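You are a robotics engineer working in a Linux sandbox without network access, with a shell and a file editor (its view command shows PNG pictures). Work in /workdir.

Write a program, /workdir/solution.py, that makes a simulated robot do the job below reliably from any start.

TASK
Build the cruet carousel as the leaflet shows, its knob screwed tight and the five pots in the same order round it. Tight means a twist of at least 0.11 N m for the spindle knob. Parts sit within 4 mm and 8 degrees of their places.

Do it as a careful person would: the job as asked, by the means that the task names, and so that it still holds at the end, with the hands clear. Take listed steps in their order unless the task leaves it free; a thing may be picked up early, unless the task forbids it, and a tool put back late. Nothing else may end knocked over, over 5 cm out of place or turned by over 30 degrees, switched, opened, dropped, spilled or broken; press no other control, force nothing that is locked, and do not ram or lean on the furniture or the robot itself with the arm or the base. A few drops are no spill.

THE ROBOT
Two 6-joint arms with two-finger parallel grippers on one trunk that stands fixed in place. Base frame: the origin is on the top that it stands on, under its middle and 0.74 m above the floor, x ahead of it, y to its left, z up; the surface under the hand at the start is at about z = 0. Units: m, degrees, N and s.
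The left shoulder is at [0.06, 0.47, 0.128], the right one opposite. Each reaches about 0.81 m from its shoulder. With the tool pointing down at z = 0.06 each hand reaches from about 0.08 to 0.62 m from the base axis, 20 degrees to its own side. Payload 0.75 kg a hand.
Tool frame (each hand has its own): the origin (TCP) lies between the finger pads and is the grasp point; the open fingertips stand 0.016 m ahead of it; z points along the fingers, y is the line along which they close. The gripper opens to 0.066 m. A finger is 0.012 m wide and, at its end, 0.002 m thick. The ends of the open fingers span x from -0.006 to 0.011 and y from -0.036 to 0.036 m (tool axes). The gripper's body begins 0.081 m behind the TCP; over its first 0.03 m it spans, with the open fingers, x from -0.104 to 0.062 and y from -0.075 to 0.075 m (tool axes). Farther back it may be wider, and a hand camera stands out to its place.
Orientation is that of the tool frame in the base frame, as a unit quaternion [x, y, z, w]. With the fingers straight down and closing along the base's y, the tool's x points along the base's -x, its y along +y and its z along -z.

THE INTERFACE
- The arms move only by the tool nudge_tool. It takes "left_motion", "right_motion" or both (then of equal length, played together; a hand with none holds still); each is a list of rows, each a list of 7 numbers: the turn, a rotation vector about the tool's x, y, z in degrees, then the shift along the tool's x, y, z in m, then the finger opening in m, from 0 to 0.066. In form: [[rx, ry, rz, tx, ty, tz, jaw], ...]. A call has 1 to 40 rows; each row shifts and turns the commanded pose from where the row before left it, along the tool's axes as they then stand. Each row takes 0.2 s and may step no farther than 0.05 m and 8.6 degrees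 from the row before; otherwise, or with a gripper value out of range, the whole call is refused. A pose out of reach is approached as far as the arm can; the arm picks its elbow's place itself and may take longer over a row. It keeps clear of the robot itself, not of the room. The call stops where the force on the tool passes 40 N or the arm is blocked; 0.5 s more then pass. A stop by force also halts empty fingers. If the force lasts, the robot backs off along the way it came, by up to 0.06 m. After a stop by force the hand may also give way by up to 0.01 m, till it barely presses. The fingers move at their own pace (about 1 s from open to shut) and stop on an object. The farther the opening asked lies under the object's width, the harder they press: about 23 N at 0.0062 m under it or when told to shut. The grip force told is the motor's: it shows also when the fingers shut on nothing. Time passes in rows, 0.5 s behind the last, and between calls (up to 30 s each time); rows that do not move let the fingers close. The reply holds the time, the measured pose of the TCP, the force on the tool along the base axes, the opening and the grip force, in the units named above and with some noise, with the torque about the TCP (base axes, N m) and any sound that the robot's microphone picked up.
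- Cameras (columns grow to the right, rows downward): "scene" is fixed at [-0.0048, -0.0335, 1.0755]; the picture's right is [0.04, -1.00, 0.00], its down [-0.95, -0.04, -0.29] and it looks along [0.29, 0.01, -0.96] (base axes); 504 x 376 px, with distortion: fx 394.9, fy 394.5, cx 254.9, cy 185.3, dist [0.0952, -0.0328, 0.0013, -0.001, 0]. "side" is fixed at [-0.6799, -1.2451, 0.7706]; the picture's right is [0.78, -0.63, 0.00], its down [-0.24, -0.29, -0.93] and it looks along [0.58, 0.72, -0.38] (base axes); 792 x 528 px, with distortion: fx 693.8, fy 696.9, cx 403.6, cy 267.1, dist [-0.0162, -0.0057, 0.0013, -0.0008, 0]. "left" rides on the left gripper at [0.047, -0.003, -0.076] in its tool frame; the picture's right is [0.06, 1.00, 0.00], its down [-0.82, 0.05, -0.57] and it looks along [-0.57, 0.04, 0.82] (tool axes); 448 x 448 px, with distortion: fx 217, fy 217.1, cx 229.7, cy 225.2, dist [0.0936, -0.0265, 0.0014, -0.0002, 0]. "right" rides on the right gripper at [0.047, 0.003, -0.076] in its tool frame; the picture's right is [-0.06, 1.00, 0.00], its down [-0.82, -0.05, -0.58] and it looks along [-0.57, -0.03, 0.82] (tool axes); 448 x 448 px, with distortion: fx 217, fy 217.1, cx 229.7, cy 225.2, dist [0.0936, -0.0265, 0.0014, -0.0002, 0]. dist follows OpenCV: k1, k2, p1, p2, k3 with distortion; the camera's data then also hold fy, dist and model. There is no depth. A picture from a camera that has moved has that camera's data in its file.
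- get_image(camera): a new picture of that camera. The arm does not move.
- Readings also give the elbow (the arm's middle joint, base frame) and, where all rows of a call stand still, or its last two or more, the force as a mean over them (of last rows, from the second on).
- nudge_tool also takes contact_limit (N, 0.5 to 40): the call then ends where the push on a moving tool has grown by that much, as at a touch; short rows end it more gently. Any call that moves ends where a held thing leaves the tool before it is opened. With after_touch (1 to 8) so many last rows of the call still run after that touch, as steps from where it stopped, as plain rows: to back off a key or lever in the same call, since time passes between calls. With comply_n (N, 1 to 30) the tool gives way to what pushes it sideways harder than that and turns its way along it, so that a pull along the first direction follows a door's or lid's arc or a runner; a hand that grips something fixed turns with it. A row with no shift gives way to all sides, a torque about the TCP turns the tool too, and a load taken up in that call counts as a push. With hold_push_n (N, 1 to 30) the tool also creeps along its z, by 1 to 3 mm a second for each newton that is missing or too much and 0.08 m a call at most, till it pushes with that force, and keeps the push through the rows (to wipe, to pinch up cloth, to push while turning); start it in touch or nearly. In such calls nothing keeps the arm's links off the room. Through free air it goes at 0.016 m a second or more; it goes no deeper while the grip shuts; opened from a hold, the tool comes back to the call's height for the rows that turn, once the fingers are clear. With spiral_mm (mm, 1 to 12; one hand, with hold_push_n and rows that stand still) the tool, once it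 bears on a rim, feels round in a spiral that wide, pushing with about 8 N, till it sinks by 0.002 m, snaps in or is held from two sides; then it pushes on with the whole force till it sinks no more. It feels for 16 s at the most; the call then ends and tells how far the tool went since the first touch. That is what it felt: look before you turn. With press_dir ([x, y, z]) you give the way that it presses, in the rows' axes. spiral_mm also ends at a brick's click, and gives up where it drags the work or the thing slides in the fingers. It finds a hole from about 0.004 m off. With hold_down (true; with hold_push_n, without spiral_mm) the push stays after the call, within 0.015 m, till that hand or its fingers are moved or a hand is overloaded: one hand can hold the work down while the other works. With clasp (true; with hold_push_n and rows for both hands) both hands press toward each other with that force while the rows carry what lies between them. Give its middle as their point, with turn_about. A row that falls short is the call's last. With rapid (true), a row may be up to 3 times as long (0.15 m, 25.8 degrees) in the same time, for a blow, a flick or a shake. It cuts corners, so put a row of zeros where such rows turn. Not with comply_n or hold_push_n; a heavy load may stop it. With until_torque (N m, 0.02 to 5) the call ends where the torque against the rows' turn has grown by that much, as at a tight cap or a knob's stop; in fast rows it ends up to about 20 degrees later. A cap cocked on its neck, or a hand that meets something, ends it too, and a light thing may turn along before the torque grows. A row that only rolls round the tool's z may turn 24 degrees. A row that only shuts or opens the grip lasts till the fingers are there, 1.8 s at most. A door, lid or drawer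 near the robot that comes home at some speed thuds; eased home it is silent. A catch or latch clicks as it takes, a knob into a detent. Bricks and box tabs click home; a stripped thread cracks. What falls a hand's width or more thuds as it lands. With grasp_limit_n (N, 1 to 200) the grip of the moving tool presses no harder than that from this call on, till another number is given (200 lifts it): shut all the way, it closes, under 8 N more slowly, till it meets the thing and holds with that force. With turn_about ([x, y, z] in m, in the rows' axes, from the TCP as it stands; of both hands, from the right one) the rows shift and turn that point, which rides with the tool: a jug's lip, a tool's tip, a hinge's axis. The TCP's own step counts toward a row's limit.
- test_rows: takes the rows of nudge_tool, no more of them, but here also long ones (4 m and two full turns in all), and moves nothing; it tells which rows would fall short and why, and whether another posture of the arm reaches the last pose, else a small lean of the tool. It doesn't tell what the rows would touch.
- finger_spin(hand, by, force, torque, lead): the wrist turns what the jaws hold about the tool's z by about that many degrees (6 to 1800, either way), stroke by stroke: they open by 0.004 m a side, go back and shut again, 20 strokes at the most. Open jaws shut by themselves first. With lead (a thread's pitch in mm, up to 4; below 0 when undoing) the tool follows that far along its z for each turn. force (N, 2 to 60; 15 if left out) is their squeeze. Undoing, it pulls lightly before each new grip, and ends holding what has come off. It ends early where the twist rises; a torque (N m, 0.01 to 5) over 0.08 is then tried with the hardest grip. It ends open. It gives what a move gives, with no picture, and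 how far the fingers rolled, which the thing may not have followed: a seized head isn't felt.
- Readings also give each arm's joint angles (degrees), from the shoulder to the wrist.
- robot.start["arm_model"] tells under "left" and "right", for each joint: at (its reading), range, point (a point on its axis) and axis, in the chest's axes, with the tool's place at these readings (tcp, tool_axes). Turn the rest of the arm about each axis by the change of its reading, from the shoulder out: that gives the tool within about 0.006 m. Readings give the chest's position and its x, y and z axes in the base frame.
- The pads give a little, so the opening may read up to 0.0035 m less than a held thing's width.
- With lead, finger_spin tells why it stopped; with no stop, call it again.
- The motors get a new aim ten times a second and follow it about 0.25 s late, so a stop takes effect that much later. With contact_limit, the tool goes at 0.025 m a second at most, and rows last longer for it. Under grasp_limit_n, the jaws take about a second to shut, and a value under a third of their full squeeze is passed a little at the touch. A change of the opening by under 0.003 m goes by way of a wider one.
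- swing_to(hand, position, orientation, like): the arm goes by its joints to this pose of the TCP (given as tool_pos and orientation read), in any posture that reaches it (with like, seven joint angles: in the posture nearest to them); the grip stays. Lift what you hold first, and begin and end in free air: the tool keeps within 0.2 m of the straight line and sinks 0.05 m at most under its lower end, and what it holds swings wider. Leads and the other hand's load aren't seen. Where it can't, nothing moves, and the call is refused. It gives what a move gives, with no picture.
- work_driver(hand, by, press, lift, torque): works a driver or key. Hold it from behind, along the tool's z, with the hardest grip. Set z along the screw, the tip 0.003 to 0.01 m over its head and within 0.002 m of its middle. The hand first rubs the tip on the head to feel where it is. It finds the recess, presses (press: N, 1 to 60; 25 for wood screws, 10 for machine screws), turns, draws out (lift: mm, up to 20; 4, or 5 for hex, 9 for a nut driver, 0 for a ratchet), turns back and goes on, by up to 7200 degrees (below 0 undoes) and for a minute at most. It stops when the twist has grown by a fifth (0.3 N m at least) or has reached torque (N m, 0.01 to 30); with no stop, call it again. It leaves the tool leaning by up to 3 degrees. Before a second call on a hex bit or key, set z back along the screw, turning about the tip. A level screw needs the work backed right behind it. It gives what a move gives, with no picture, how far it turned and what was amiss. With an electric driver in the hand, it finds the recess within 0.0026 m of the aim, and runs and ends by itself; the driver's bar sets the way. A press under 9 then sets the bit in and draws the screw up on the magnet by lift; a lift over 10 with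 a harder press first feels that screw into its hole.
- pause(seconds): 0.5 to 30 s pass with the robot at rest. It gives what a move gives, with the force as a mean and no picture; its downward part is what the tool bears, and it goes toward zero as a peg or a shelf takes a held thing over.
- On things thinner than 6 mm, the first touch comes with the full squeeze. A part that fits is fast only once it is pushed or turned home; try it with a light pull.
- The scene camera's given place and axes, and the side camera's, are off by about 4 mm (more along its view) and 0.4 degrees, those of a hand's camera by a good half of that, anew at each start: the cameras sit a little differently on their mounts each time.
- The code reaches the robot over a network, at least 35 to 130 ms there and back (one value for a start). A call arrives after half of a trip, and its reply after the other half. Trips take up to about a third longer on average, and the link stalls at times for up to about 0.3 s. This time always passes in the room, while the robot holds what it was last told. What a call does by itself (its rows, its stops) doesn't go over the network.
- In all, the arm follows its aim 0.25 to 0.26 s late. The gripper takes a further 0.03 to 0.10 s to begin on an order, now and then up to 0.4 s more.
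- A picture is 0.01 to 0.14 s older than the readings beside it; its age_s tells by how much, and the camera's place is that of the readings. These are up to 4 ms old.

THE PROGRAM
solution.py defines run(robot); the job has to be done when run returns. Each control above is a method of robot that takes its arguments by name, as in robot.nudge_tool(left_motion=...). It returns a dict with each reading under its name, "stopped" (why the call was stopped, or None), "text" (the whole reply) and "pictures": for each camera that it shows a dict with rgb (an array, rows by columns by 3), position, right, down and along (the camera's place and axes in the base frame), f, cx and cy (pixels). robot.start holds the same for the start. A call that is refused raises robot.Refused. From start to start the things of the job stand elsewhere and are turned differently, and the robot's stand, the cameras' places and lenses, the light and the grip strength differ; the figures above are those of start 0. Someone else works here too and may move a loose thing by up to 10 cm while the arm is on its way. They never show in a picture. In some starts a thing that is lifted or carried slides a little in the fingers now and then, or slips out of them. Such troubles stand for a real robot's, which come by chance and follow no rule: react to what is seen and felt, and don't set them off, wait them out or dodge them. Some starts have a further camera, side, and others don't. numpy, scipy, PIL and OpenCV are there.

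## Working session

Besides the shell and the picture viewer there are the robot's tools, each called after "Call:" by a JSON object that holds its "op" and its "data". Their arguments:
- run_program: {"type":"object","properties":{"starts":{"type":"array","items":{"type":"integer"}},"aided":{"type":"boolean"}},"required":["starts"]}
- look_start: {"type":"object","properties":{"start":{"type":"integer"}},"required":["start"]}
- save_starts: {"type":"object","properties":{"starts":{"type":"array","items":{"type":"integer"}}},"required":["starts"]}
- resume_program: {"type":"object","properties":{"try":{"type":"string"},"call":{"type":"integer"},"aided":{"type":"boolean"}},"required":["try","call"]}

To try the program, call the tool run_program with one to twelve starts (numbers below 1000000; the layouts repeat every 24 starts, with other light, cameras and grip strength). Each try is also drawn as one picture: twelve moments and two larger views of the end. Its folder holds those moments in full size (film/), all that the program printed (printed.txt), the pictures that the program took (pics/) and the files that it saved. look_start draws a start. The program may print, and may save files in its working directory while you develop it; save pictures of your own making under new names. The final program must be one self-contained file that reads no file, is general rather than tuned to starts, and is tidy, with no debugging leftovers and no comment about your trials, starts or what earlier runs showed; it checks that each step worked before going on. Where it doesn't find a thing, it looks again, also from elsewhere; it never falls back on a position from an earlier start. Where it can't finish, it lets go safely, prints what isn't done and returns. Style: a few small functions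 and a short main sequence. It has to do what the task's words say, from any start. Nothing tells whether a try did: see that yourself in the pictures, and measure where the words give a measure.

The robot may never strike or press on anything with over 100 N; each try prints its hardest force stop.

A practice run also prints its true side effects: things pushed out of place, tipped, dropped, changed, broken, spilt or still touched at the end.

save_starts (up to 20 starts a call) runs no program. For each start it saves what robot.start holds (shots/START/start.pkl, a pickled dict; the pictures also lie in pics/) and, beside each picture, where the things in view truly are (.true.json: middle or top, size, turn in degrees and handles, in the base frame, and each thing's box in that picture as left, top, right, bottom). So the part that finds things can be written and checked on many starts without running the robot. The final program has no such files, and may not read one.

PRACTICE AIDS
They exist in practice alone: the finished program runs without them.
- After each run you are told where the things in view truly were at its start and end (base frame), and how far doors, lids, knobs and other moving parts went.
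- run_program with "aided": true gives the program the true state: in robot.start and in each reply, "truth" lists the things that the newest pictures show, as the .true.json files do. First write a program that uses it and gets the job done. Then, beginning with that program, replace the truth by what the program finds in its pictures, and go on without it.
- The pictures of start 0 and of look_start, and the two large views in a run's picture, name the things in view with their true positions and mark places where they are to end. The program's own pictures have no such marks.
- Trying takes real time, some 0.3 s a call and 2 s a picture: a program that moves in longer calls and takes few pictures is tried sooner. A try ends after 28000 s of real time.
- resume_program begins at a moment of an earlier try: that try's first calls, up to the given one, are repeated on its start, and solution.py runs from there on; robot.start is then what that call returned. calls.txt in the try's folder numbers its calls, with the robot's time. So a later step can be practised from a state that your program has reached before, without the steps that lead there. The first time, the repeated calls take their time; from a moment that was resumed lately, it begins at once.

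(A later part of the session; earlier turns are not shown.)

```bash
cd /workdir; cat src/d_plan.py
```

```text
# ---------------------------------------------------------------- planning

TALLEST = 0.105         # no loose thing stands higher
JOINT_PACE = np.array([0.5, 0.5, 0.35, 0.2, 0.25, 0.12])       # rough tool travel for a radian of each joint


@dataclass(eq=False)
class Seat:
    """A place for a part, in the frame of the thing that holds it (None: the table)."""
    holder: Thing
    local: np.ndarray
    cost: float = 0.0

    @property
    def pose(self):
        return self.holder.pose @ self.local if self.holder else self.local


@dataclass(eq=False)
class Choice:
    """One way to take a part to a seat; pick is the tool's pose at the part."""
    thing: Thing
    arm: Arm
    grip: Grip
    pick: np.ndarray
    seat: Seat
    cost: float


class World:
    """The arms and the things, as last seen."""

    def __init__(self, robot):
        self.robot, self.things, self.missed = robot, [], None
        self.troubled = set()                       # the kinds of which a part may have fallen over
        self.arms = [Arm(robot, side) for side in SHOULDER]
        self.corner = np.array([0.71, 0.555])       # of the table, far left; till it is seen, the nearest it can be
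        self.chance = np.random.default_rng(0)
        self.screwed, self.tight = 0.0, False       # how far the knob has been turned, and whether that is enough

    @property
    def clock(self):
        return max(arm.reply['t'] for arm in self.arms)

    @property
    def stand(self):
        """The robot's fixed parts, which lie off their places by as much as the scene camera errs."""
        return placed(shift(*np.mean([arm.errors[14:16] for arm in self.arms], 0) * (0.7, 0.95)), list(POLE) + MOUNTS)

    def all(self, *kinds):
        return [thing for thing in self.things if thing.kind in kinds]

    def one(self, kind):
        if not self.all(kind):
            raise Failed(f'the {kind} was not found')
        return self.all(kind)[0]

    def loose(self, *kinds):
        return [thing for thing in self.all(*kinds) if not thing.fitted and all(thing is not arm.held for arm in self.arms)]

    def fitted(self, kind):
        return next((thing for thing in self.all(kind) if thing.fitted), None)

    @property
    def holders(self):
        """The base and the loose platter, or the platter alone once it covers the base."""
        return [self.fitted('platter')] if self.fitted('platter') else [self.one('base'), self.one('platter')]

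    def wanted(self, kind):
        """How many parts of that kind are still to be fitted."""
        return (6 if kind == 'roller' else 1) - sum(thing.fitted for thing in self.all(kind))

    def missing(self, kinds):
        return [kind for kind in kinds if len(self.loose(kind)) < self.wanted(kind)]

    def record(self, seen):
        """Notes a sighting, as a new thing or as one known near there."""
        for thing in self.loose(seen.kind):
            if norm(thing.middle - seen.middle) < 0.018:
                thing.pose, thing.sightings = seen.pose, thing.sightings + 1
                return thing
        self.things.insert(0, seen)
        return seen

    def move(self, holder, pose):
        """Gives the thing a new pose; what is fitted to it goes along."""
        change, holder.pose = pose @ inv(holder.pose), pose
        for thing in self.things:
            if thing.fitted and thing.seat.holder is holder:
                self.move(thing, change @ thing.pose)

    def slide(self, holder, pose):
        """As move, but what the thing is fitted to is shifted along."""
        if holder.fitted:
            self.move(holder.seat.holder, shift(*(pose - holder.pose)[:2, 3]) @ holder.seat.holder.pose)
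        self.move(holder, pose)

    def nearest_arm(self, place):
        return min(self.arms, key=lambda arm: norm(arm.shoulder - place))

    def other(self, arm):
        return self.arms[arm is self.arms[0]]

    def solids(self, *but):
        """What stands in the way. Walls rise behind the table's far and left edges."""
        held = [arm.held for arm in self.arms]
        far, left = self.corner / MM + 110
        room = [block(4000, 4000, -100, 0), block(200, 4000, 0, 2000, far), block(4000, 200, 0, 2000, 0, left)]
        return room + self.stand + [solid for thing in self.things
                                    if thing not in but and thing not in held for solid in thing.solids]

    def gaps(self, arm, q, opening, load=np.zeros((0, 3)), but=()):
        """The arm's clearance in each posture; far below 0 for those out of reach."""
        gap, good = np.full(len(q), -1.0), in_range(q)
        if good.any():
            gap[good] = clearance(*robot_balls(arm.shoulder, q[good], opening, load), self.solids(*but))
        return gap


def strain(q):
    """A cost for postures near the end of a joint's range."""
    slack = np.minimum(q - JOINT_MIN, JOINT_MAX - q) / DEG
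    return np.nan_to_num(np.sum(np.clip(1 - slack / 20, 0, 1) ** 2, -1) * 2, nan=np.inf)


def travel_between(a, b):
    return norm((a - b) * JOINT_PACE, axis=-1)


def legs_through(arm, waypoints):
    """Dense joint angles through the waypoints. A held part keeps its axis as level as it is at the ends."""
    legs = [np.linspace(a, b, int(travel_between(a, b) / 0.008) + 2) for a, b in zip(waypoints, waypoints[1:])]
    if arm.held and arm.held.kind != 'roller':
        for i, leg in enumerate(legs):
            tools = tool_at(arm.shoulder, leg)
            axes = (tools @ arm.in_hand)[:, :3, Z]
            if min(axes[0, Z], axes[-1, Z]) > 0.95:
                wanted = np.linspace(axes[0], axes[-1], len(leg))
                wrists = moved(tools @ shift(z=-HAND), np.c_[turn_between(axes, wanted), np.zeros((len(leg), 3))])
                legs[i] = joints_for(arm.shoulder, wrists @ shift(z=HAND))
    return legs


def is_clear(world, arm, legs, margin):
    """Whether the way keeps the margin and passes over all that may stand unseen; both may shrink toward its ends."""
    path = np.vstack(legs)
    steps = travel_between(path[1:], path[:-1])
    if not np.all(steps < 0.04):
        return False
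    centres, radii = robot_balls(arm.shoulder, path, max(arm.width, arm.jaw), arm.load)
    tools, lowest = tool_at(arm.shoulder, path), (centres[..., Z] - radii).min(1)
    if np.any(lowest < np.minimum(np.minimum(*(lowest[i] + apart(tools, tools[i]) - 0.025 for i in (0, -1))), TALLEST)):
        return False
    gap = clearance(centres, radii, world.solids())
    run = np.r_[0, np.cumsum(steps)]
    needed = np.minimum(min(gap[0], 0.01) + 0.15 * run, min(gap[-1], 0.01) + 0.15 * (run[-1] - run)) - 1.5 * MM
    return np.all(gap >= np.minimum(needed, margin))


def ways_between(world, arm, start, goal):
    """Waypoints to try: none, then ever higher ones over both ends, then random detours."""
    def raised(q, height, outward):
        step = height * np.r_[outward * np.cos(q[0]), outward * np.sin(q[0]), 1]
        return joints_for(arm.shoulder, shift(*step) @ tool_at(arm.shoulder, q), stretch=True)

    heights, chance = (0, 0.03, 0.06, 0.1, 0.15, 0.22), world.chance
    for pair, outward in product(sorted(product(heights, heights), key=sum), (0, 0.8)):
        yield [raised(q, height, outward) for q, height in zip((start, goal), pair) if height]
    for _ in range(120):
        a, b = (raised(q, chance.uniform(0.02, 0.18), chance.uniform(-0.6, 1.1)) for q in (start, goal))
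        via = a + (b - a) * chance.uniform(0.2, 0.8) + chance.normal(size=6) * (15, 12, 15, 0, 0, 0) * DEG
        via[4] += np.sum((a + b)[[1, 2, 4]]) / 2 - np.sum(via[[1, 2, 4]])
        if arm.held and in_range(via):
            pose = tool_at(arm.shoulder, via)
            axes = (tool_at(arm.shoulder, np.array([via, b])) @ arm.in_hand)[:, :3, Z]
            via = joints_for(arm.shoulder, moved(pose, np.r_[turn_between(*axes) * (axes[1, Z] > 0.95), 0, 0, 0]), True)
        yield [a, via, b]


def route(world, arm, start, goal):
    """The legs of a free way from one posture to another."""
    for margin in (0.02, 0.01) if in_range(goal) else ():
        for way in ways_between(world, arm, start, goal):
            if all(map(in_range, way)):
                legs = legs_through(arm, [start] + way + [goal])
                if is_clear(world, arm, legs, margin):
                    return legs
    raise Failed(f'no free way for the {arm.side} arm')


def paced(shoulder, leg, stride):
    """Picks from a dense leg one posture for each row, so that the tool starts and stops gently."""
    tools = tool_at(shoulder, leg)
    change = difference(tools[1:], tools[:-1])
    run = np.r_[0, np.cumsum(np.maximum(norm(change[:, 3:], axis=1), norm(change[:, :3], axis=1) * stride / (7.5 * DEG)))]
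    count = int(np.ceil(run[-1] / stride)) + 1
    strides = np.minimum(1, 0.5 * np.minimum(np.arange(count) + 1, count - np.arange(count)))
    stops = np.cumsum(strides) / strides.sum() * run[-1]
    return np.stack([np.interp(stops, run, angles) for angles in leg.T], 1)


def travel(world, arm, goal, lead_in=np.zeros((0, 6))):
    """Takes the arm to the goal posture by a free way, after the given first rows."""
    try:
        legs = route(world, arm, lead_in[-1] if len(lead_in) else arm.q, goal)
    except Failed:      # from a tight place the hand first draws straight back, or lifts its load
        lead_in = arm.line(shift(z=0.06) @ arm.tool if arm.held else arm.tool @ shift(z=-0.05))
        legs = route(world, arm, lead_in[-1], goal)
    if not len(lead_in):
        arm.restore_aim()
    stride = 0.03 if arm.held and arm.held.kind != 'roller' else 0.042
    arm.follow(np.vstack([lead_in] + [paced(arm.shoulder, leg, stride) for leg in legs]))


def park(world, arm):
    if travel_between(arm.q, PARKED) > 0.1:
        travel(world, arm, PARKED)


def viewpoint(world, arm, target, range_, near, slant):
    """The free posture nearest to the given one from which the hand's camera sees the target, if asked at a slant."""
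    target = np.asarray(target, float)
    bearing = np.arctan2(*(target - arm.shoulder)[[Y, X]])
    lean, roll, far = map(np.array, zip(*product(np.arange(-30, 61, 10), np.arange(-150, 151, 15), (1, 1.15, 1.4))))
    sight = arm.mount[:3, 3] + range_ * far[:, None] * (-np.sin(8 * DEG), 0, np.cos(8 * DEG))
    tools = shift(*target) @ rot(Z, bearing) @ rot(Y, -lean * DEG) @ DOWN @ rot(Z, roll * DEG) @ shift(*-sight.T)
    q = joints_for(arm.shoulder, tools)
    steepness = np.arccos(np.clip(-np.sum(tools[:, Z, :3] * (-np.sin(8 * DEG), 0, np.cos(8 * DEG)), 1), -1, 1))
    cost = np.abs(lean) / 60 if slant is None else np.abs(steepness - slant) / (6 * DEG)
    cost += travel_between(q, near) * 10 + strain(q) + 3 * (far - 1)
    cost += 80 * np.clip(TALLEST + 0.015 - tools[:, Z, 3], 0, None)
    best = np.argsort(cost)[:120]
    best = best[world.gaps(arm, q[best], WIDE) > 0.02]
    if not len(best):
        raise Failed(f'the {arm.side} arm has no view of the place')
    return q[best[0]]


# ---------------------------------------------------------------- choosing a grip

HOVER = {'roller': 0.023, 'platter': 0.068, 'knob': 0.011, 'lid': 0.016}
BACK_OFF = 0.055
AWKWARD = 12            # a cost above which other ways are tried


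def hover_height(kind):
    return HOVER.get(kind, 0.018)


def turned_poses(kind, pose):
    """All poses in which the round part looks the same."""
    poses = pose @ rot(Z, around(48 if kind == 'roller' else 24))
    return np.vstack([poses, poses @ DOWN]) if kind == 'roller' else poses


def stand_costs(world, arm, thing, grip, tools, opening, but):
    """What it costs to have the tool at these poses, to lift it from there and to back off from there."""
    cost, good = np.full(len(tools), np.inf), np.flatnonzero(tools[:, Z, Z] < -0.5)
    q = joints_for(arm.shoulder, tools[good])
    above = joints_for(arm.shoulder, shift(z=hover_height(thing.kind)) @ tools[good])
    good, q, above = (a[in_range(q) & in_range(above)] for a in (good, q, above))
    if not len(good):
        return cost
    gap = np.minimum(world.gaps(arm, q, opening, but=but), world.gaps(arm, above, grip.width, but=but))
    for back in (0.3, 0.6, 1):
        behind = joints_for(arm.shoulder, tools[good] @ shift(z=-back * BACK_OFF), stretch=True)
        gap = np.minimum(gap, world.gaps(arm, behind, opening, but=but))
    lean = np.arccos(np.clip(-tools[good, Z, Z], -1, 1))
    tight = np.where(gap > 0.5 * MM, 12 * np.exp(-gap / (2 * MM)) + np.exp(-gap / (8 * MM)), np.inf)
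    intrusion = -clearance(*robot_balls(SHOULDER[arm.side], q - arm.errors[:6], opening), GUARDED, enough=0.0)
    cost[good] = tight + 600 * intrusion + strain(q) + strain(above) + (lean / (25 * DEG)) ** 2 + 0.2 * np.abs(q[:, 5])
    return cost


def best_put(world, arm, thing, grip, seats, near=None):
    """The cheapest way to hold the gripped thing in one of the seats, or just above: cost, seat and the tool's pose."""
    ends = np.array([turned_poses(thing.kind, seat.pose) for seat in seats])
    tools = ends.reshape(-1, 4, 4) @ grip.pose
    outward = (ends - world.one('base').pose)[..., :2, 3].reshape(-1, 2)
    camera_outside = np.sum(tools[:, :2, X] * outward, 1).clip(-0.07, 0.07) / 0.07
    cost = np.repeat([seat.cost for seat in seats], ends.shape[1]) + camera_outside
    if near is not None:
        cost += np.minimum(norm(difference(tools, near)[:, :3], axis=1) / (5 * DEG), 4)
    but, best = [thing] + [world.one('base')] * (thing.kind == 'platter'), (np.inf, seats[0], tools[0])
    for drop in grip.drops:
        if best[0] > cost.min() + 3 + drop:
            raised = shift(z=drop * MM) @ tools
            total = cost + drop + stand_costs(world, arm, thing, grip, raised, grip.width + 0.008, but)
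            i = np.argmin(total)
            best = min(best, (total[i], seats[i // ends.shape[1]], raised[i]), key=lambda entry: entry[0])
    return best


def choices(world, thing, seats, arms=None):
    """Ways to take the thing to one of the seats, the best first."""
    found, poses = [], turned_poses(thing.kind, thing.pose)
    for arm, grip in product(arms or world.arms, grips_of(thing.kind)):
        picks = poses @ grip.pose
        costs = stand_costs(world, arm, thing, grip, picks, grip.opening, [thing])
        if np.isfinite(costs).any():
            costs += thing.troubles * world.chance.uniform(0, 1.5, len(costs))
            cost, seat, _ = best_put(world, arm, thing, grip, seats)
            if np.isfinite(cost):
                found.append(Choice(thing, arm, grip, picks[np.argmin(costs)], seat, grip.cost + costs.min() + cost))
    return sorted(found, key=lambda choice: choice.cost)


def tilted(kind, degrees, turns):
    """Poses in which the tilted part just touches the floor, with its middle over the origin."""
    (r, z), sine, cosine = SHAPES[kind].profile.T, np.sin(degrees * DEG), np.cos(degrees * DEG)
    return rot(Z, turns) @ shift(-(z.min() + z.max()) / 2 * sine, 0, np.max(r * sine - z * cosine)) @ rot(Y, degrees * DEG)


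def free_spots(world, thing, count=4):
    """Seats on the bare table, near its middle and well away from everything else."""
    hub = world.one('base').pose[:3, 3]
    spots = np.array([(x, y, 0.012) for x in np.arange(0.07, 0.52, 0.02) for y in np.arange(-0.2, 0.46, 0.02)])
    room = np.min([distance(solid, spots) for solid in world.solids(thing)[1:]], 0)
    cost = 20 * np.abs(spots[:, Y]) + 8 * spots[:, X] + 100 * np.clip(0.075 - room, 0, None)
    cost[(room < 0.035) | (norm(spots - hub, axis=1) < 0.145)] = np.inf
    seats = []
    while len(seats) < count and np.isfinite(cost).any():
        spot = spots[np.argmin(cost)]
        seats.append(Seat(None, shift(*spot[:2]), cost.min() / 2))
        cost[norm(spots - spot, axis=1) < 0.06] = np.inf
    if thing.kind == 'roller':
        poses = tilted('roller', 90, around(6) / 2)
    elif thing.pose[Z, Z] < -0.4 and thing.kind in RIGHTING_TILT:
        poses = tilted(thing.kind, RIGHTING_TILT[thing.kind], around(8))
    else:
        poses = [np.eye(4)] + list(tilted(thing.kind, 90, around(6))) * int(thing.pose[Z, Z] < 0.4)
    return [Seat(None, seat.local @ pose, seat.cost) for seat in seats for pose in poses]


def by_relay(world, thing, seats):
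    """First legs of ways that set the thing down on the table and grip it anew, to fit it or else to stand it up.

    Each costs as much as both legs.
    """
    start, found = thing.pose, []
    for spot in free_spots(world, thing, 4 if start[Z, Z] > 0.9 else 2):
        for first in choices(world, thing, [spot])[:1]:
            thing.pose, upright = spot.pose, Seat(None, shift(*spot.pose[:2, 3]), 20)
            for second in choices(world, thing, seats if thing.kind == 'roller' or spot.pose[Z, Z] > 0.9 else [upright])[:1]:
                first.cost += second.cost
                found.append(first)
            thing.pose = start
    return sorted(found, key=lambda choice: choice.cost)


def ways_for(world, thing, seats):
    """Ways to the seats, the best first: straight there or, if that is awkward, by way of the table."""
    found = choices(world, thing, seats)
    if not found or found[0].cost - found[0].seat.cost > AWKWARD:
        found = sorted(found + by_relay(world, thing, seats), key=lambda choice: choice.cost)
    return found


def next_move(world, thing, seats):
    """The move that brings the thing nearer to its seat; it may be that of a loose neighbour which is in the way."""
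    found = ways_for(world, thing, seats)
    if not found or found[0].cost - found[0].seat.cost > AWKWARD:
        everything = world.things
        loose = [other for other in world.all(*GRIPS) if not other.fitted and other is not thing]
        world.things = [other for other in everything if other not in loose]
        freed = ways_for(world, thing, seats)
        world.things = everything
        if loose and freed and (not found or freed[0].cost < found[0].cost - 6):
            arm, stands = freed[0].arm, freed[0].pick @ shift(z=-BACK_OFF * np.linspace(0, 1, 4))
            balls = robot_balls(arm.shoulder, joints_for(arm.shoulder, stands, stretch=True), freed[0].grip.opening)
            gap, other = min(((clearance(*balls, other.solids).min(), other) for other in loose), key=lambda pair: pair[0])
            if gap < 4 * MM:
                found = choices(world, other, free_spots(world, other))[:1] + found
    if not found:
        raise (Failed if thing.troubles < 4 else Stuck)(f'no grip on the {thing.kind} is free')
    return found[0]


def fork_seats(base):
    seat = shift(FORK_RADIUS * MM, 0, AXLE_HEIGHT * MM) @ rot(Y, np.pi / 2)
    return [Seat(base, rot(Z, angle) @ seat) for angle in around(6)]


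def ring_seats(platter):
    """The five rings, clockwise from above."""
    return [Seat(platter, rot(Z, -angle) @ shift(RING_RADIUS * MM, 0, 6 * MM)) for angle in around(5)]
```

```bash
cd /workdir; cat src/e_see.py; cat src/x_log.py; cat nv.sh p1.py
```

```text
# ---------------------------------------------------------------- outlines in pictures (sizes in mm)

def lathe(*profile, count=40, x=0, y=0):
    """Corner points of a convex turned piece; the profile holds pairs of radius and height."""
    a = around(count)
    return np.vstack([np.stack([x + r * np.cos(a), y + r * np.sin(a), z + 0 * a], 1) for r, z in profile]) * MM


def prism(x0, x1, *section):
    return np.array([(x, y, z) for x in (x0, x1) for y, z in section]) * MM


def fork(x, foot, block_top, top):
    """A post with two prongs, as three convex pieces."""
    return [prism(x - 2.7, x + 2.7, (-7.3, foot), (7.3, foot), (7.3, block_top), (-7.3, block_top))] + [
        prism(x - 2.7, x + 2.7, (3.9 * s, block_top), (7.3 * s, block_top), (7.3 * s, top), (5.6 * s, top),
              (3.9 * s, top - 4.5)) for s in (-1, 1)]


@dataclass(eq=False)
class Layer:
    """Convex pieces whose joint outline shows as a fall (sign 1) or a rise (sign -1) of a cue toward the outside."""
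    pieces: list
    cue: str
    sign: int = 1
    step: float = 2.5

    def contour(self, view, pose):
        """Points on the outline and its tangents there, in the thing's frame."""
        points, tangents, owners, hulls = [], [], [], []
        for k, piece in enumerate(self.pieces):
            flat = (view.rays(apply(pose, piece)) * view.picture['f']).astype(np.float32)
            ring = cv2.convexHull(flat, returnPoints=False).ravel()
            hulls.append(flat[ring])
            sides = np.roll(piece[ring], -1, 0) - piece[ring]
            run = np.r_[0, np.cumsum(norm(np.roll(flat[ring], -1, 0) - flat[ring], axis=1))]
            at = np.interp(np.arange(self.step / 2, run[-1], self.step), run, np.arange(len(run)))
            i = np.minimum(at.astype(int), len(ring) - 1)
            points.append(piece[ring][i] + sides[i] * (at - i)[:, None])
            tangents.append(sides[i])
            owners.append(np.full(len(i), k))
        points, tangents, owners = map(np.concatenate, (points, tangents, owners))
        outside = view.rays(apply(pose, points)) * view.picture['f'] + 1.5 * view.normals(pose, points, tangents)
        keep = np.ones(len(points), bool)
        for k, hull in enumerate(hulls):
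            near = np.flatnonzero(np.all((outside > hull.min(0)) & (outside < hull.max(0)), 1) & (owners != k))
            sides, offsets = np.roll(hull, -1, 0) - hull, outside[near, None] - hull
            keep[near[np.all(sides[:, 0] * offsets[..., 1] >= sides[:, 1] * offsets[..., 0], 1)]] = False
        return points[keep], tangents[keep]


class Turned:
    """A turned part, given by the corners (radius, height, whether it shows as a rim) of its profile from the foot up."""
    cue, sign = 'any', 1

    def __init__(self, *corners):
        corners = np.array(corners, float)
        self.profile, self.rims = corners[:, :2] * MM, corners[corners[:, 2] > 0, :2] * MM
        closed = np.vstack([(-9, corners[0, 1]), corners[:, :2], (-9, corners[-1, 1])])
        section = cv2.fillPoly(np.zeros((560, 160), np.uint8), [np.round((closed + (0, 20)) * 4).astype(np.int32)], 1)
        self.section = cv2.erode(section, np.ones((5, 5)))

    def contour(self, view, pose):
        """Points on the visible rims and flanks and their tangents, in the part's frame."""
        eye = (inv(pose) @ view.pose)[:3, 3]
        step = 2 * norm(eye) / view.picture['f']
        lines = [np.array([r + 0 * a, a, z + 0 * a, 0 * a, 1 + 0 * a, 0 * a])
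                 for r, z in self.rims for a in [around(max(6, int(2 * np.pi * r / step)))]]
        for (r, z), (dr, dz) in zip(self.profile, np.diff(self.profile, axis=0)):
            offset, span = r * dz + dr * (eye[Z] - z), dz * norm(eye[:2])
            if dz > 0 and abs(offset) < span:
                count = int(np.hypot(dr, dz) * norm(eye[:2]) / norm(eye) / step)
                t = (np.arange(count) + 0.5) / max(count, 1)
                for a in np.arctan2(eye[Y], eye[X]) + np.arccos(offset / span) * np.array([-1, 1]):
                    lines.append(np.array([r + t * dr, a + 0 * t, z + t * dz, dr + 0 * t, 0 * t, dz + 0 * t]))
        r, a, z, dr, da, dz = np.hstack(lines)
        points = np.stack([r * np.cos(a), r * np.sin(a), z], 1)
        tangents = np.stack([dr * np.cos(a) - r * da * np.sin(a), dr * np.sin(a) + r * da * np.cos(a), dz], 1)
        toward = (eye - points) / norm(eye - points, axis=1, keepdims=True)
        x, y, z = np.moveaxis(points + np.geomspace(1, 90, 24)[:, None, None] * MM * toward, -1, 0) / MM
        hidden = sample(self.section, np.stack([np.hypot(x, y), z + 20], -1) * 4, order=0).any(0)
        return points[~hidden], tangents[~hidden]


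CRUET_SHAPE = Turned((22.7, 0.5, 1), (22.9, 51, 1), (12, 68, 0), (12, 76, 0), (13.5, 76, 0), (13.4, 84, 1), (10, 86, 0))
SHAKER_SHAPE = Turned((22.7, 0.5, 1), (22.9, 49.5, 1), (19.6, 55, 1), (19.3, 61.5, 1), (12, 63.5, 0), (0, 64, 0))
SHAPES = {
    'vinegar': CRUET_SHAPE, 'soy': CRUET_SHAPE, 'salt': SHAKER_SHAPE, 'pepper': SHAKER_SHAPE,
    'chilli': Turned((22.7, 0.5, 1), (23, 46, 1), (20, 46, 1), (20, 4, 0)),
    'lid': Turned((19, 0, 0), (19, 5, 0), (23.5, 5, 1), (23.4, 8, 1), (5, 13, 0), (5, 18, 0), (7.3, 20, 0), (7.3, 26, 1)),
    'knob': Turned((3.5, 0, 1), (10.7, 0, 1), (10.7, 14, 0), (14.8, 15, 1), (14.8, 26, 1), (12.6, 28, 1)),
    'roller': Turned((2.4, -14.8, 1), (2.4, -6, 0), (11.2, -5.8, 1), (12, -4.5, 0),
                     (12, 4.5, 0), (11.2, 5.8, 1), (2.4, 6, 0), (2.4, 14.8, 1)),
}
RING_PLACES = RING_RADIUS * np.c_[np.cos(around(5)), np.sin(around(5))]
FORKS = Layer([apply(rot(Z, a), piece) for a in around(6) for x in (64.3, 84.4) for piece in fork(x, 17.6, 29.2, 39.15)],
              'brass', step=2)
DISC = Layer([lathe((100, 0), (100, 15.3), (97.7, 17.6), count=120)], 'green', step=4)
SPINDLE = Layer([lathe((5.85, 17.6), (5.85, 92), count=16), lathe((2.8, 92), (2.8, 102), count=16)], 'any', step=3)
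PLATE = Layer([lathe((110, 0), (110, 6), count=120)], 'wood', step=4)
RINGS = Layer([lathe((27.7, 12), x=x, y=y) for x, y in RING_PLACES], 'light', step=3)
RING_HOLES = Layer([lathe((25.2, 12), x=x, y=y) for x, y in RING_PLACES], 'light', -1, step=3)
PLATTER = [PLATE, RINGS, RING_HOLES]
FINGER_HULL = np.array([(x, y, z) for z, thick, xs in [(17, 3, (1, 11)), (0, 10, (-7, 13)), (-20, 18, (-18, 16)),
                                                       (-45, 24, (-29, 27))] for x in xs for y in (-1, thick)]) * MM


def camera_pose(picture):
    pose = shift(*picture['position'])
    pose[:3, :3] = Rotation.from_matrix(np.c_[picture['right'], picture['down'], picture['along']]).as_matrix()
    return pose


class View:
    """A picture with the camera's pose and a mask of the pixels that nothing known hides."""

    def __init__(self, picture, pose):
        self.picture, self.pose = picture, pose
        self.rgb = cv2.GaussianBlur(picture['rgb'].astype(np.float32), (0, 0), 0.6)
        self.free = np.pad(np.ones(np.subtract(self.rgb.shape[:2], 2), np.uint8), 1)

    def copy(self):
        twin = copy(self)
        twin.free = self.free.copy()
        return twin

    def rays(self, points):
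        local = (points - self.pose[:3, 3]) @ self.pose[:3, :3]
        return np.clip(local[..., :2] / np.maximum(local[..., 2:], 0.005), -3, 3)

    def pixels(self, points):
        return self.through_lens(self.rays(points))

    def through_lens(self, rays):
        (x, y), p = np.moveaxis(rays, -1, 0), self.picture
        k1, k2, p1, p2, k3 = p.get('dist', np.zeros(5))
        r2 = np.minimum(x * x + y * y, 2.2)
        scale = 1 + r2 * (k1 + r2 * (k2 + r2 * k3))
        return np.stack([p['f'] * (x * scale + 2 * p1 * x * y + p2 * (r2 + 2 * x * x)) + p['cx'],
                         p.get('fy', p['f']) * (y * scale + p1 * (r2 + 2 * y * y) + 2 * p2 * x * y) + p['cy']], -1)

    def normals(self, pose, points, tangents):
        along = self.pixels(apply(pose, points + 1e-3 * tangents)) - self.pixels(apply(pose, points))
        return along[:, ::-1] * (1, -1) / (norm(along, axis=1, keepdims=True) + 1e-12)

    def hide(self, points, margin=2):
        """Masks the pixels of a convex body, cut off behind and beside the camera."""
        local = (points - self.pose[:3, 3]) @ self.pose[:3, :3]
        ahead, behind = local[local[:, Z] > 0.01], local[local[:, Z] <= 0.01, None]
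        cuts = ahead + (behind - ahead) * ((ahead[:, 2:] - 0.01) / (ahead - behind)[..., 2:])
        local = np.vstack([ahead, cuts.reshape(-1, 3)])
        if len(local):
            area, flat = cv2.intersectConvexConvex(cv2.convexHull(np.float32(1000 * local[:, :2] / local[:, 2:])), FIELD)
            if area > 0:
                hull = cv2.convexHull(np.round(self.through_lens(flat / 1000)).astype(np.int32))
                cv2.fillConvexPoly(self.free, hull, 0)
                cv2.polylines(self.free, [hull], True, 0, 2 * margin + 1)

    def hide_solids(self, solids, margin=1):
        for solid in solids:
            self.hide(corners(solid), margin)

    def hide_balls(self, centres, radii):
        depths = (centres - self.pose[:3, 3]) @ self.pose[:3, Z]
        for pixel, size in zip(self.pixels(centres)[depths > 0.1], (radii / depths)[depths > 0.1]):
            cv2.circle(self.free, tuple(pixel.astype(int).tolist()), int(size * self.picture['f']) + 3, 0, -1)

    def shows(self, pixels):
        return sample(self.free, pixels, order=0, mode='constant') > 0

    def share_of(self, thing):
        """How much of a small part's outline is in view and near enough to be made out."""
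        if norm(thing.middle - self.pose[:3, 3]) > 0.45:
            return 0
        points, _ = SHAPES[thing.kind].contour(self, thing.pose)
        return self.shows(self.pixels(apply(thing.pose, points))).mean()

    def disproves(self, thing):
        """Whether the part's place is in plain view from close above and shows nothing like it."""
        sight = self.pose[:3, 3] - thing.middle
        return (norm(sight) < 0.3 and sight[Z] > 0.8 * norm(sight) and self.share_of(thing) > 0.9
                and search(self, SHAPES[thing.kind], thing.pose[None], 0.008)[0] < 0.25)

    @cached_property
    def cues(self):
        r, g, b = np.moveaxis(self.rgb, -1, 0)
        total = r + g + b + 30
        return {'any': np.log(self.rgb + 20), 'brass': 3 * (r - b) / total, 'green': 8 * (g - r) / total,
                'teal': np.minimum(4 * (g - r) / total, 0.2) - np.log(g + 20) / 2,
                'light': np.log(g + 20), 'blue': np.log(b + 20), 'wood': 5 * (r - 2 * g + b) / total}

    @cached_property
    def grain(self):
        """For each pixel the doubled direction of its edge as a complex number, up to 1 in size for a clear edge."""
        smooth = cv2.GaussianBlur(self.cues['any'], (0, 0), 0.6)
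        slope = np.gradient(smooth, axis=1) + 1j * np.gradient(smooth, axis=0)
        return np.complex64(np.sum(slope ** 2, -1) / (np.sum(np.abs(slope) ** 2, -1) + GRAIN ** 2))


GRAIN = 0.035
FIELD = 1100 * np.float32([(1, 1), (-1, 1), (-1, -1), (1, -1)])     # no camera sees farther aside, in mm at 1 m


def sample(image, pixels, order=1, mode='nearest'):
    return map_coordinates(image, [pixels[..., 1], pixels[..., 0]], order=order, mode=mode)


def outline(view, layer, pose):
    """The visible points of the layer's outline in the thing's frame, their pixels and the normals there."""
    points, tangents = layer.contour(view, pose)
    pixels, normals = view.pixels(apply(pose, points)), view.normals(pose, points, tangents)
    keep = view.shows(pixels - 2 * normals) & view.shows(pixels + 2 * normals)
    return points[keep], pixels[keep], normals[keep]


def edges(view, layer, pose, reach):
    """For each outline point the strongest edge within reach pixels along its normal."""
    points, pixels, normals = outline(view, layer, pose)
    span = np.arange(-reach - 1.5, reach + 1.51, 0.5)
    probes = pixels[:, None] + span[:, None] * normals[:, None]
    cue = view.cues[layer.cue if reach > 2 or layer.cue == 'light' else 'any']
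    slopes = np.array([gaussian_filter1d(sample(plane, probes), 1.5, axis=1, order=1)
                       for plane in np.moveaxis(np.atleast_3d(cue), -1, 0)])
    strength = (norm(slopes, axis=0) if cue.ndim == 3 else -layer.sign * slopes[0]) * view.shows(probes)
    i = np.argmax((strength * np.exp(-0.35 * (span / reach) ** 2))[:, 3:-3], 1) + 3
    a, b, c = (strength[np.arange(len(i)), i + d] for d in (-1, 0, 1))
    offsets = span[i] + 0.5 * np.clip(0.5 * (a - c) / np.minimum(a - 2 * b + c, -1e-9), -1, 1)
    return points, pixels + normals * offsets[:, None], normals, np.clip((b - 0.01) / 0.06, 0, 1)


@dataclass
class Fit:
    pose: np.ndarray
    support: float          # the share of the visible outline that lies on an edge
    count: int              # how many outline points were visible
    information: np.ndarray

    @property
    def good(self):
        return self.support > 0.5 and self.count > 40


def fit(view, layers, prior, doubt, reaches, start=None, axes=np.eye(3)):
    """Moves the layers' outline onto the picture's edges; doubt is that of the prior's turn and shift along the axes."""
    frame = np.kron(np.eye(2), axes)
    stiffness = frame @ np.diag(np.asarray(doubt) ** -2.0) @ frame.T
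    pose, trials = prior if start is None else start, np.vstack([np.zeros(6), 1e-5 * np.eye(6)])
    for reach in reaches:
        points, found, normals, weights = map(np.concatenate, zip(*(edges(view, layer, pose, reach) for layer in layers)))
        for _ in range(4):
            misses = np.sum((view.pixels(apply(moved(pose, trials), points)) - found) * normals, -1)
            slope, miss = (misses[1:] - misses[0]) / 1e-5, misses[0]
            scale = max(0.6, reach / 4)
            weighted = slope * weights / (1 + (miss / scale) ** 2) / (2 * scale) ** 2
            information = weighted @ slope.T
            pose = moved(pose, -np.linalg.solve(information + stiffness,
                                                weighted @ miss + stiffness @ difference(pose, prior)))
    support = np.sum((np.abs(miss) < 1) & (weights > 0.15)) / max(len(miss), 1)
    return Fit(pose, support, len(miss), information)


def best_fit(view, layers, prior, doubt, reaches, starts):
    """The fit from the first start, unless another does clearly better."""
    fits = [fit(view, layers, prior, doubt, reaches, start) for start in starts]
    return max(fits, key=lambda found: found.support + 0.04 * (found is fits[0]))


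def search(view, shape, poses, reach, axes=np.eye(3)[:2]):
    """Shifts each pose along the two axes by up to reach. Gives the one whose outline runs best with the picture's edges."""
    stride = 1.5 * norm((poses[0] - view.pose)[:3, 3]) / view.picture['f']
    span = np.arange(-int(reach / stride), int(reach / stride) + 1) * stride
    shifts = np.array([pair for pair in product(span, span) if np.hypot(*pair) <= reach])
    best = -1, poses[0]
    for pose in poses:
        points, tangents = shape.contour(view, pose)
        pixels = view.pixels(apply(pose, points) + np.vstack([np.zeros(3), axes * MM])[:, None])
        pixels = pixels[0] + np.tensordot(shifts / MM, pixels[1:] - pixels[0], 1)
        u, v = np.moveaxis(np.clip(pixels + 0.5, 0, np.subtract(view.free.shape[::-1], 1)).astype(int), -1, 0)
        shown = view.free[v, u]
        agreement = (view.grain[v, u] * shown @ (view.normals(pose, points, tangents) @ (1, -1j)) ** 2).real
        score = agreement / np.maximum(shown.sum(1), 0.85 * len(points))
        best = max(best, (score.max(), shift(*shifts[np.argmax(score)] @ axes) @ pose), key=lambda pair: pair[0])
    return best


def agreement(view, shape, pose):
    return search(view, shape, pose[None], 0)[0]


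def one_sidedness(view, shape, pose):
    """How much of the agreement comes from one direction alone, as it does along a straight edge."""
    _, pixels, normals = outline(view, shape, pose)
    (u, v), directions = (pixels + 0.5).astype(int).T, (normals @ (1, -1j)) ** 2
    agreements = (view.grain[v, u] * directions).real
    return abs(np.mean((agreements - agreements.mean()) * directions))


def best_of(view, poses, cue, inside, outside):
    """Of the poses, the one at which the cue is highest on the inside points and lowest on the outside points."""
    means = []
    for points in (inside, outside):
        pixels = view.pixels(apply(poses, points))
        shown = view.shows(pixels)
        means.append((np.sum(sample(cue, pixels) * shown, 1), shown.sum(1)))
    (high, n), (low, m) = means
    score = (high / np.maximum(n, 1) - low / np.maximum(m, 1)) * np.sqrt(np.minimum(n / len(inside), m / len(outside)))
    return poses[np.argmax(score)], score.max()


def grid_about(pose, half, step):
    span = np.arange(-half, half + step / 2, step)
    return shift(*np.reshape(np.meshgrid(span, span), (2, -1))) @ pose


def fit_base(view, guess, tilt=0.5 * DEG, height=2 * MM, half=0.012):
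    """The base near the guess; its turn is the one nearest to the guess's."""
    unturned, doubt = ([tilt, tilt, turn, 0.05, 0.05, height] for turn in (1e-3, 1))
    pose, _ = best_of(view, grid_about(guess, half, 0.004), view.cues['green'], lathe((92, 17.6)), lathe((108, 4)))
    pose = fit(view, [DISC], guess, unturned, (12, 8, 5), pose).pose
    posts = np.vstack([lathe((r, z), count=6) for r in (64.3, 84.4) for z in (24, 30)])
    on, off = (apply(rot(Z, np.array(turns) * DEG), posts).reshape(-1, 3) for turns in ((-3.5, 0, 3.5), (-10, 10)))
    shiny = cv2.GaussianBlur(view.cues['brass'] + view.cues['light'] / 2, (0, 0), 2)
    turned, _ = best_of(view, pose @ rot(Z, np.arange(-30, 30) * DEG), shiny, on, off)
    pose = best_fit(view, [DISC, FORKS], guess, doubt, (8, 6, 4, 3), [pose, turned]).pose
    return fit(view, [DISC, FORKS, SPINDLE], guess, doubt, (3, 2, 2), pose)


def fit_platter(view, guess, tilt=0.5 * DEG, height=2 * MM, half=0.012):
    """The platter near the guess; its turn is the one nearest to the guess's."""
    unturned, doubt = ([tilt, tilt, turn, 0.05, 0.05, height] for turn in (1e-3, 1))
    pose, _ = best_of(view, grid_about(guess, half, 0.004), view.cues['wood'], lathe((106, 6)), lathe((116, 0)))
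    pose = fit(view, [PLATE], guess, unturned, (10, 6), pose).pose
    on, off = (np.vstack([lathe((r, 12), count=24, x=x, y=y) for x, y in RING_PLACES]) for r in (26.5, 20))
    blurred = cv2.GaussianBlur(view.cues['light'], (0, 0), 2)
    turned, _ = best_of(view, pose @ rot(Z, np.arange(-36, 36) * DEG), blurred, on, off)
    return best_fit(view, PLATTER, guess, doubt, (8, 6, 4, 3, 2, 2), [guess, pose, turned])


FITTERS = {'base': fit_base, 'platter': fit_platter}


# ---------------------------------------------------------------- the hands' cameras

def camera_of(side, read, camera, errors):
    """Where a hand's camera truly is, given the readings and the place that they tell for it."""
    mounted = inv(tool_at(SHOULDER[side], read)) @ camera
    return tool_at(SHOULDER[side] + errors[14:], true_joints(read, errors)) @ moved(mounted, errors[8:14])


def look(arm):
    """A new picture of the hand's camera, with the fingers masked."""
    picture = arm.robot.get_image(camera=arm.side)['pictures'][arm.side]
    view = View(picture, camera_of(arm.side, arm.read, camera_pose(picture), arm.errors))
    opening, margin = (arm.width + 8 * MM, 0) if arm.held else (arm.width, 2)
    for side in (1, -1):
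        view.hide(apply(arm.tool, (FINGER_HULL + (0, opening / 2, 0)) * (1, side, 1)), margin)
    return view


def calibrate(arm, base, sightings):
    """Takes on the errors of the arm's readings that explain these sightings of the level base; False if none do."""
    def misses(x):
        pose = base.pose @ rot(Z, x[-1])
        seen = [weight @ difference(camera_of(arm.side, read, camera, x[:-1]) @ relative, pose)
                for read, camera, relative, weight in sightings]
        return np.concatenate(seen + [x / np.r_[ERROR_DOUBT, 1.5 * DEG]])

    solution = least_squares(misses, np.r_[arm.errors, 0], x_scale=0.01)
    note('cal', np.abs(solution.fun[:-len(solution.x)]).max(), np.abs(solution.fun[-len(solution.x):]).max(), solution.x[:11] / DEG, solution.x[11:17] / DEG * 1000 * DEG)
    if np.abs(solution.fun).max() < 4:
        arm.errors, arm.sightings = solution.x[:-1], sightings
    return arm.sightings is sightings


# ---- development only
import pickle, time, traceback
np.set_printoptions(precision=2, suppress=True, linewidth=200)
LOG = []
def note(*a):
    def f(x):
        if isinstance(x, np.ndarray) and x.shape == (6,): return str(x[:3] / DEG) + str(x[3:] / MM)
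        return '%.4g' % x if isinstance(x, float) else str(x)
    print('#%d' % Spy.calls, *map(f, a), file=open('notes.txt', 'a'), flush=True)
class Spy:
    calls = 0
    def __init__(s, robot): s.robot, s.start, s.Refused, s.truth, s.world = robot, robot.start, robot.Refused, robot.start.get('truth'), None
    def __getattr__(s, name):
        def call(**kw):
            if Spy.calls > 1000: raise RuntimeError('call cap')
            r = getattr(s.robot, name)(**kw); Spy.calls += 1
            if 'truth' in r: s.truth = r['truth']
            e = dict(n=Spy.calls, name=name, kw=kw, r=r)
            if s.world:
                e['arms'] = {a.side: dict(read=a.read, aim=a.aim, way=a.way, known=a.aim_known, errors=a.errors.copy(), width=a.width, held=a.held and a.held.kind, in_hand=a.in_hand) for a in s.world.arms}
                e['things'] = [(t.kind, t.pose.copy(), t.fitted) for t in s.world.things]
            with open('log.seq', 'ab') as f: pickle.dump(e, f)
            if r.get('stopped'): note('STOPPED', name, r['stopped'])
            return r
        return call
NAMES={'cruet stand base':'base','roller':'roller','cruet platter':'platter','soy cruet':'soy','vinegar cruet':'vinegar','salt shaker':'salt','pepper shaker':'pepper','chilli pot':'chilli','chilli pot lid':'lid','spindle knob':'knob','cruet carousel leaflet':'leaflet','roller tray':'roller tray','platter tray':'platter tray'}
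def true_pose(t):
    k=NAMES[t['name']]; c=t['centre']; yaw=np.radians(t['yaw']); h=t['size'][2]
    if k=='roller': return shift(*c)@rot(2,yaw)@rot(1,np.pi/2)
    if k=='leaflet': return shift(c[0],c[1],0)@rot(2,yaw+np.pi/2)@shift(-0.0965,0,0)
    if 'tray' in k or k=='platter': yaw+=np.pi/2
    if t['tilt']>60: return shift(*c)@rot(2,yaw)@rot(0,np.pi/2)@shift(z=-h/2)
    T=shift(*c)@rot(2,yaw)@shift(z=-h/2)
    if k in('soy','vinegar'): T=T@shift(x=-0.001)
    return T
ARM_STATE = ('errors', 'sightings', 'lag', 'lag_doubt', 'way', 'jaw', 'in_hand', 'read', 'width', 'aim', 'aim_known', 'turned_at', 'mount')
def checkpoint(world, name):
    note('checkpoint', name, 'cpu %.0f' % time.process_time())
    index = lambda t: None if t is None else world.things.index(t)
    pickle.dump(dict(n=Spy.calls, arms=[{k: getattr(a, k) for k in ARM_STATE} for a in world.arms], held=[index(a.held) for a in world.arms],
                     things=[(t.kind, t.pose, t.sightings, t.seat and (index(t.seat.holder), t.seat.local)) for t in world.things], chance=world.chance, troubled=world.troubled, corner=world.corner, screwed=world.screwed, tight=world.tight), open('ckpt_%s.pkl' % name, 'wb'))
def restored(robot, path):
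    c = pickle.load(open(path, 'rb')); robot = robot and Spy(robot); Spy.calls = c['n']
    world = World.__new__(World); world.robot = robot; world.chance = c['chance']; world.corner = c['corner']; world.arms = []; world.missed = None; world.troubled = set(c.get('troubled', ())); world.screwed = c.get('screwed', 0.0); world.tight = c.get('tight', any(k == 'knob' and s for k, _, _, s in c['things']))
    if robot: robot.world = world
    world.things = [Thing(k, p, None, n) for k, p, n, _ in c['things']]
    for t, (_, _, _, s) in zip(world.things, c['things']): t.seat = s and Seat(world.things[s[0]], s[1])
    for side, state, held in zip(SHOULDER, c['arms'], c['held']):
        a = Arm.__new__(Arm); a.robot, a.side = robot, side; vars(a).update(state); a.reply = robot and robot.start; a.held = None if held is None else world.things[held]; world.arms.append(a)
    return world
PROBE = False
def probe(arm, knob):
    if not PROBE: return
    view = look(arm); s, p = fit_near(view, SHAPES['knob'], (shift(*arm.tool[:2, 3], knob.seat.pose[2, 3] - 0.003))[None], 0.012, 1 * DEG)
    note('probe', s, 'in tool', (inv(arm.tool) @ p @ shift(z=0.021))[:3, 3] / MM, 'w', arm.width)
# nv.sh run start [from] : compact notes
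grep -v -e checkpoint -e ' sight ' -e ' cal ' -e 'before trim' runs/$(printf %03d $1)_start$2/notes.txt | awk -v a=${3:-0} -v b=${4:-9999} '{n=substr($1,2)+0} n>=a&&n<=b' | sed -e 's/  */ /g; s/\[ /[/g; s/ \]/]/g; s/missing .*//' | cut -c1-170
import re
def sub(f,a,b):
    s=open(f).read(); assert s.count(a)==1,(f,a,s.count(a)); open(f,'w').write(s.replace(a,b))
```

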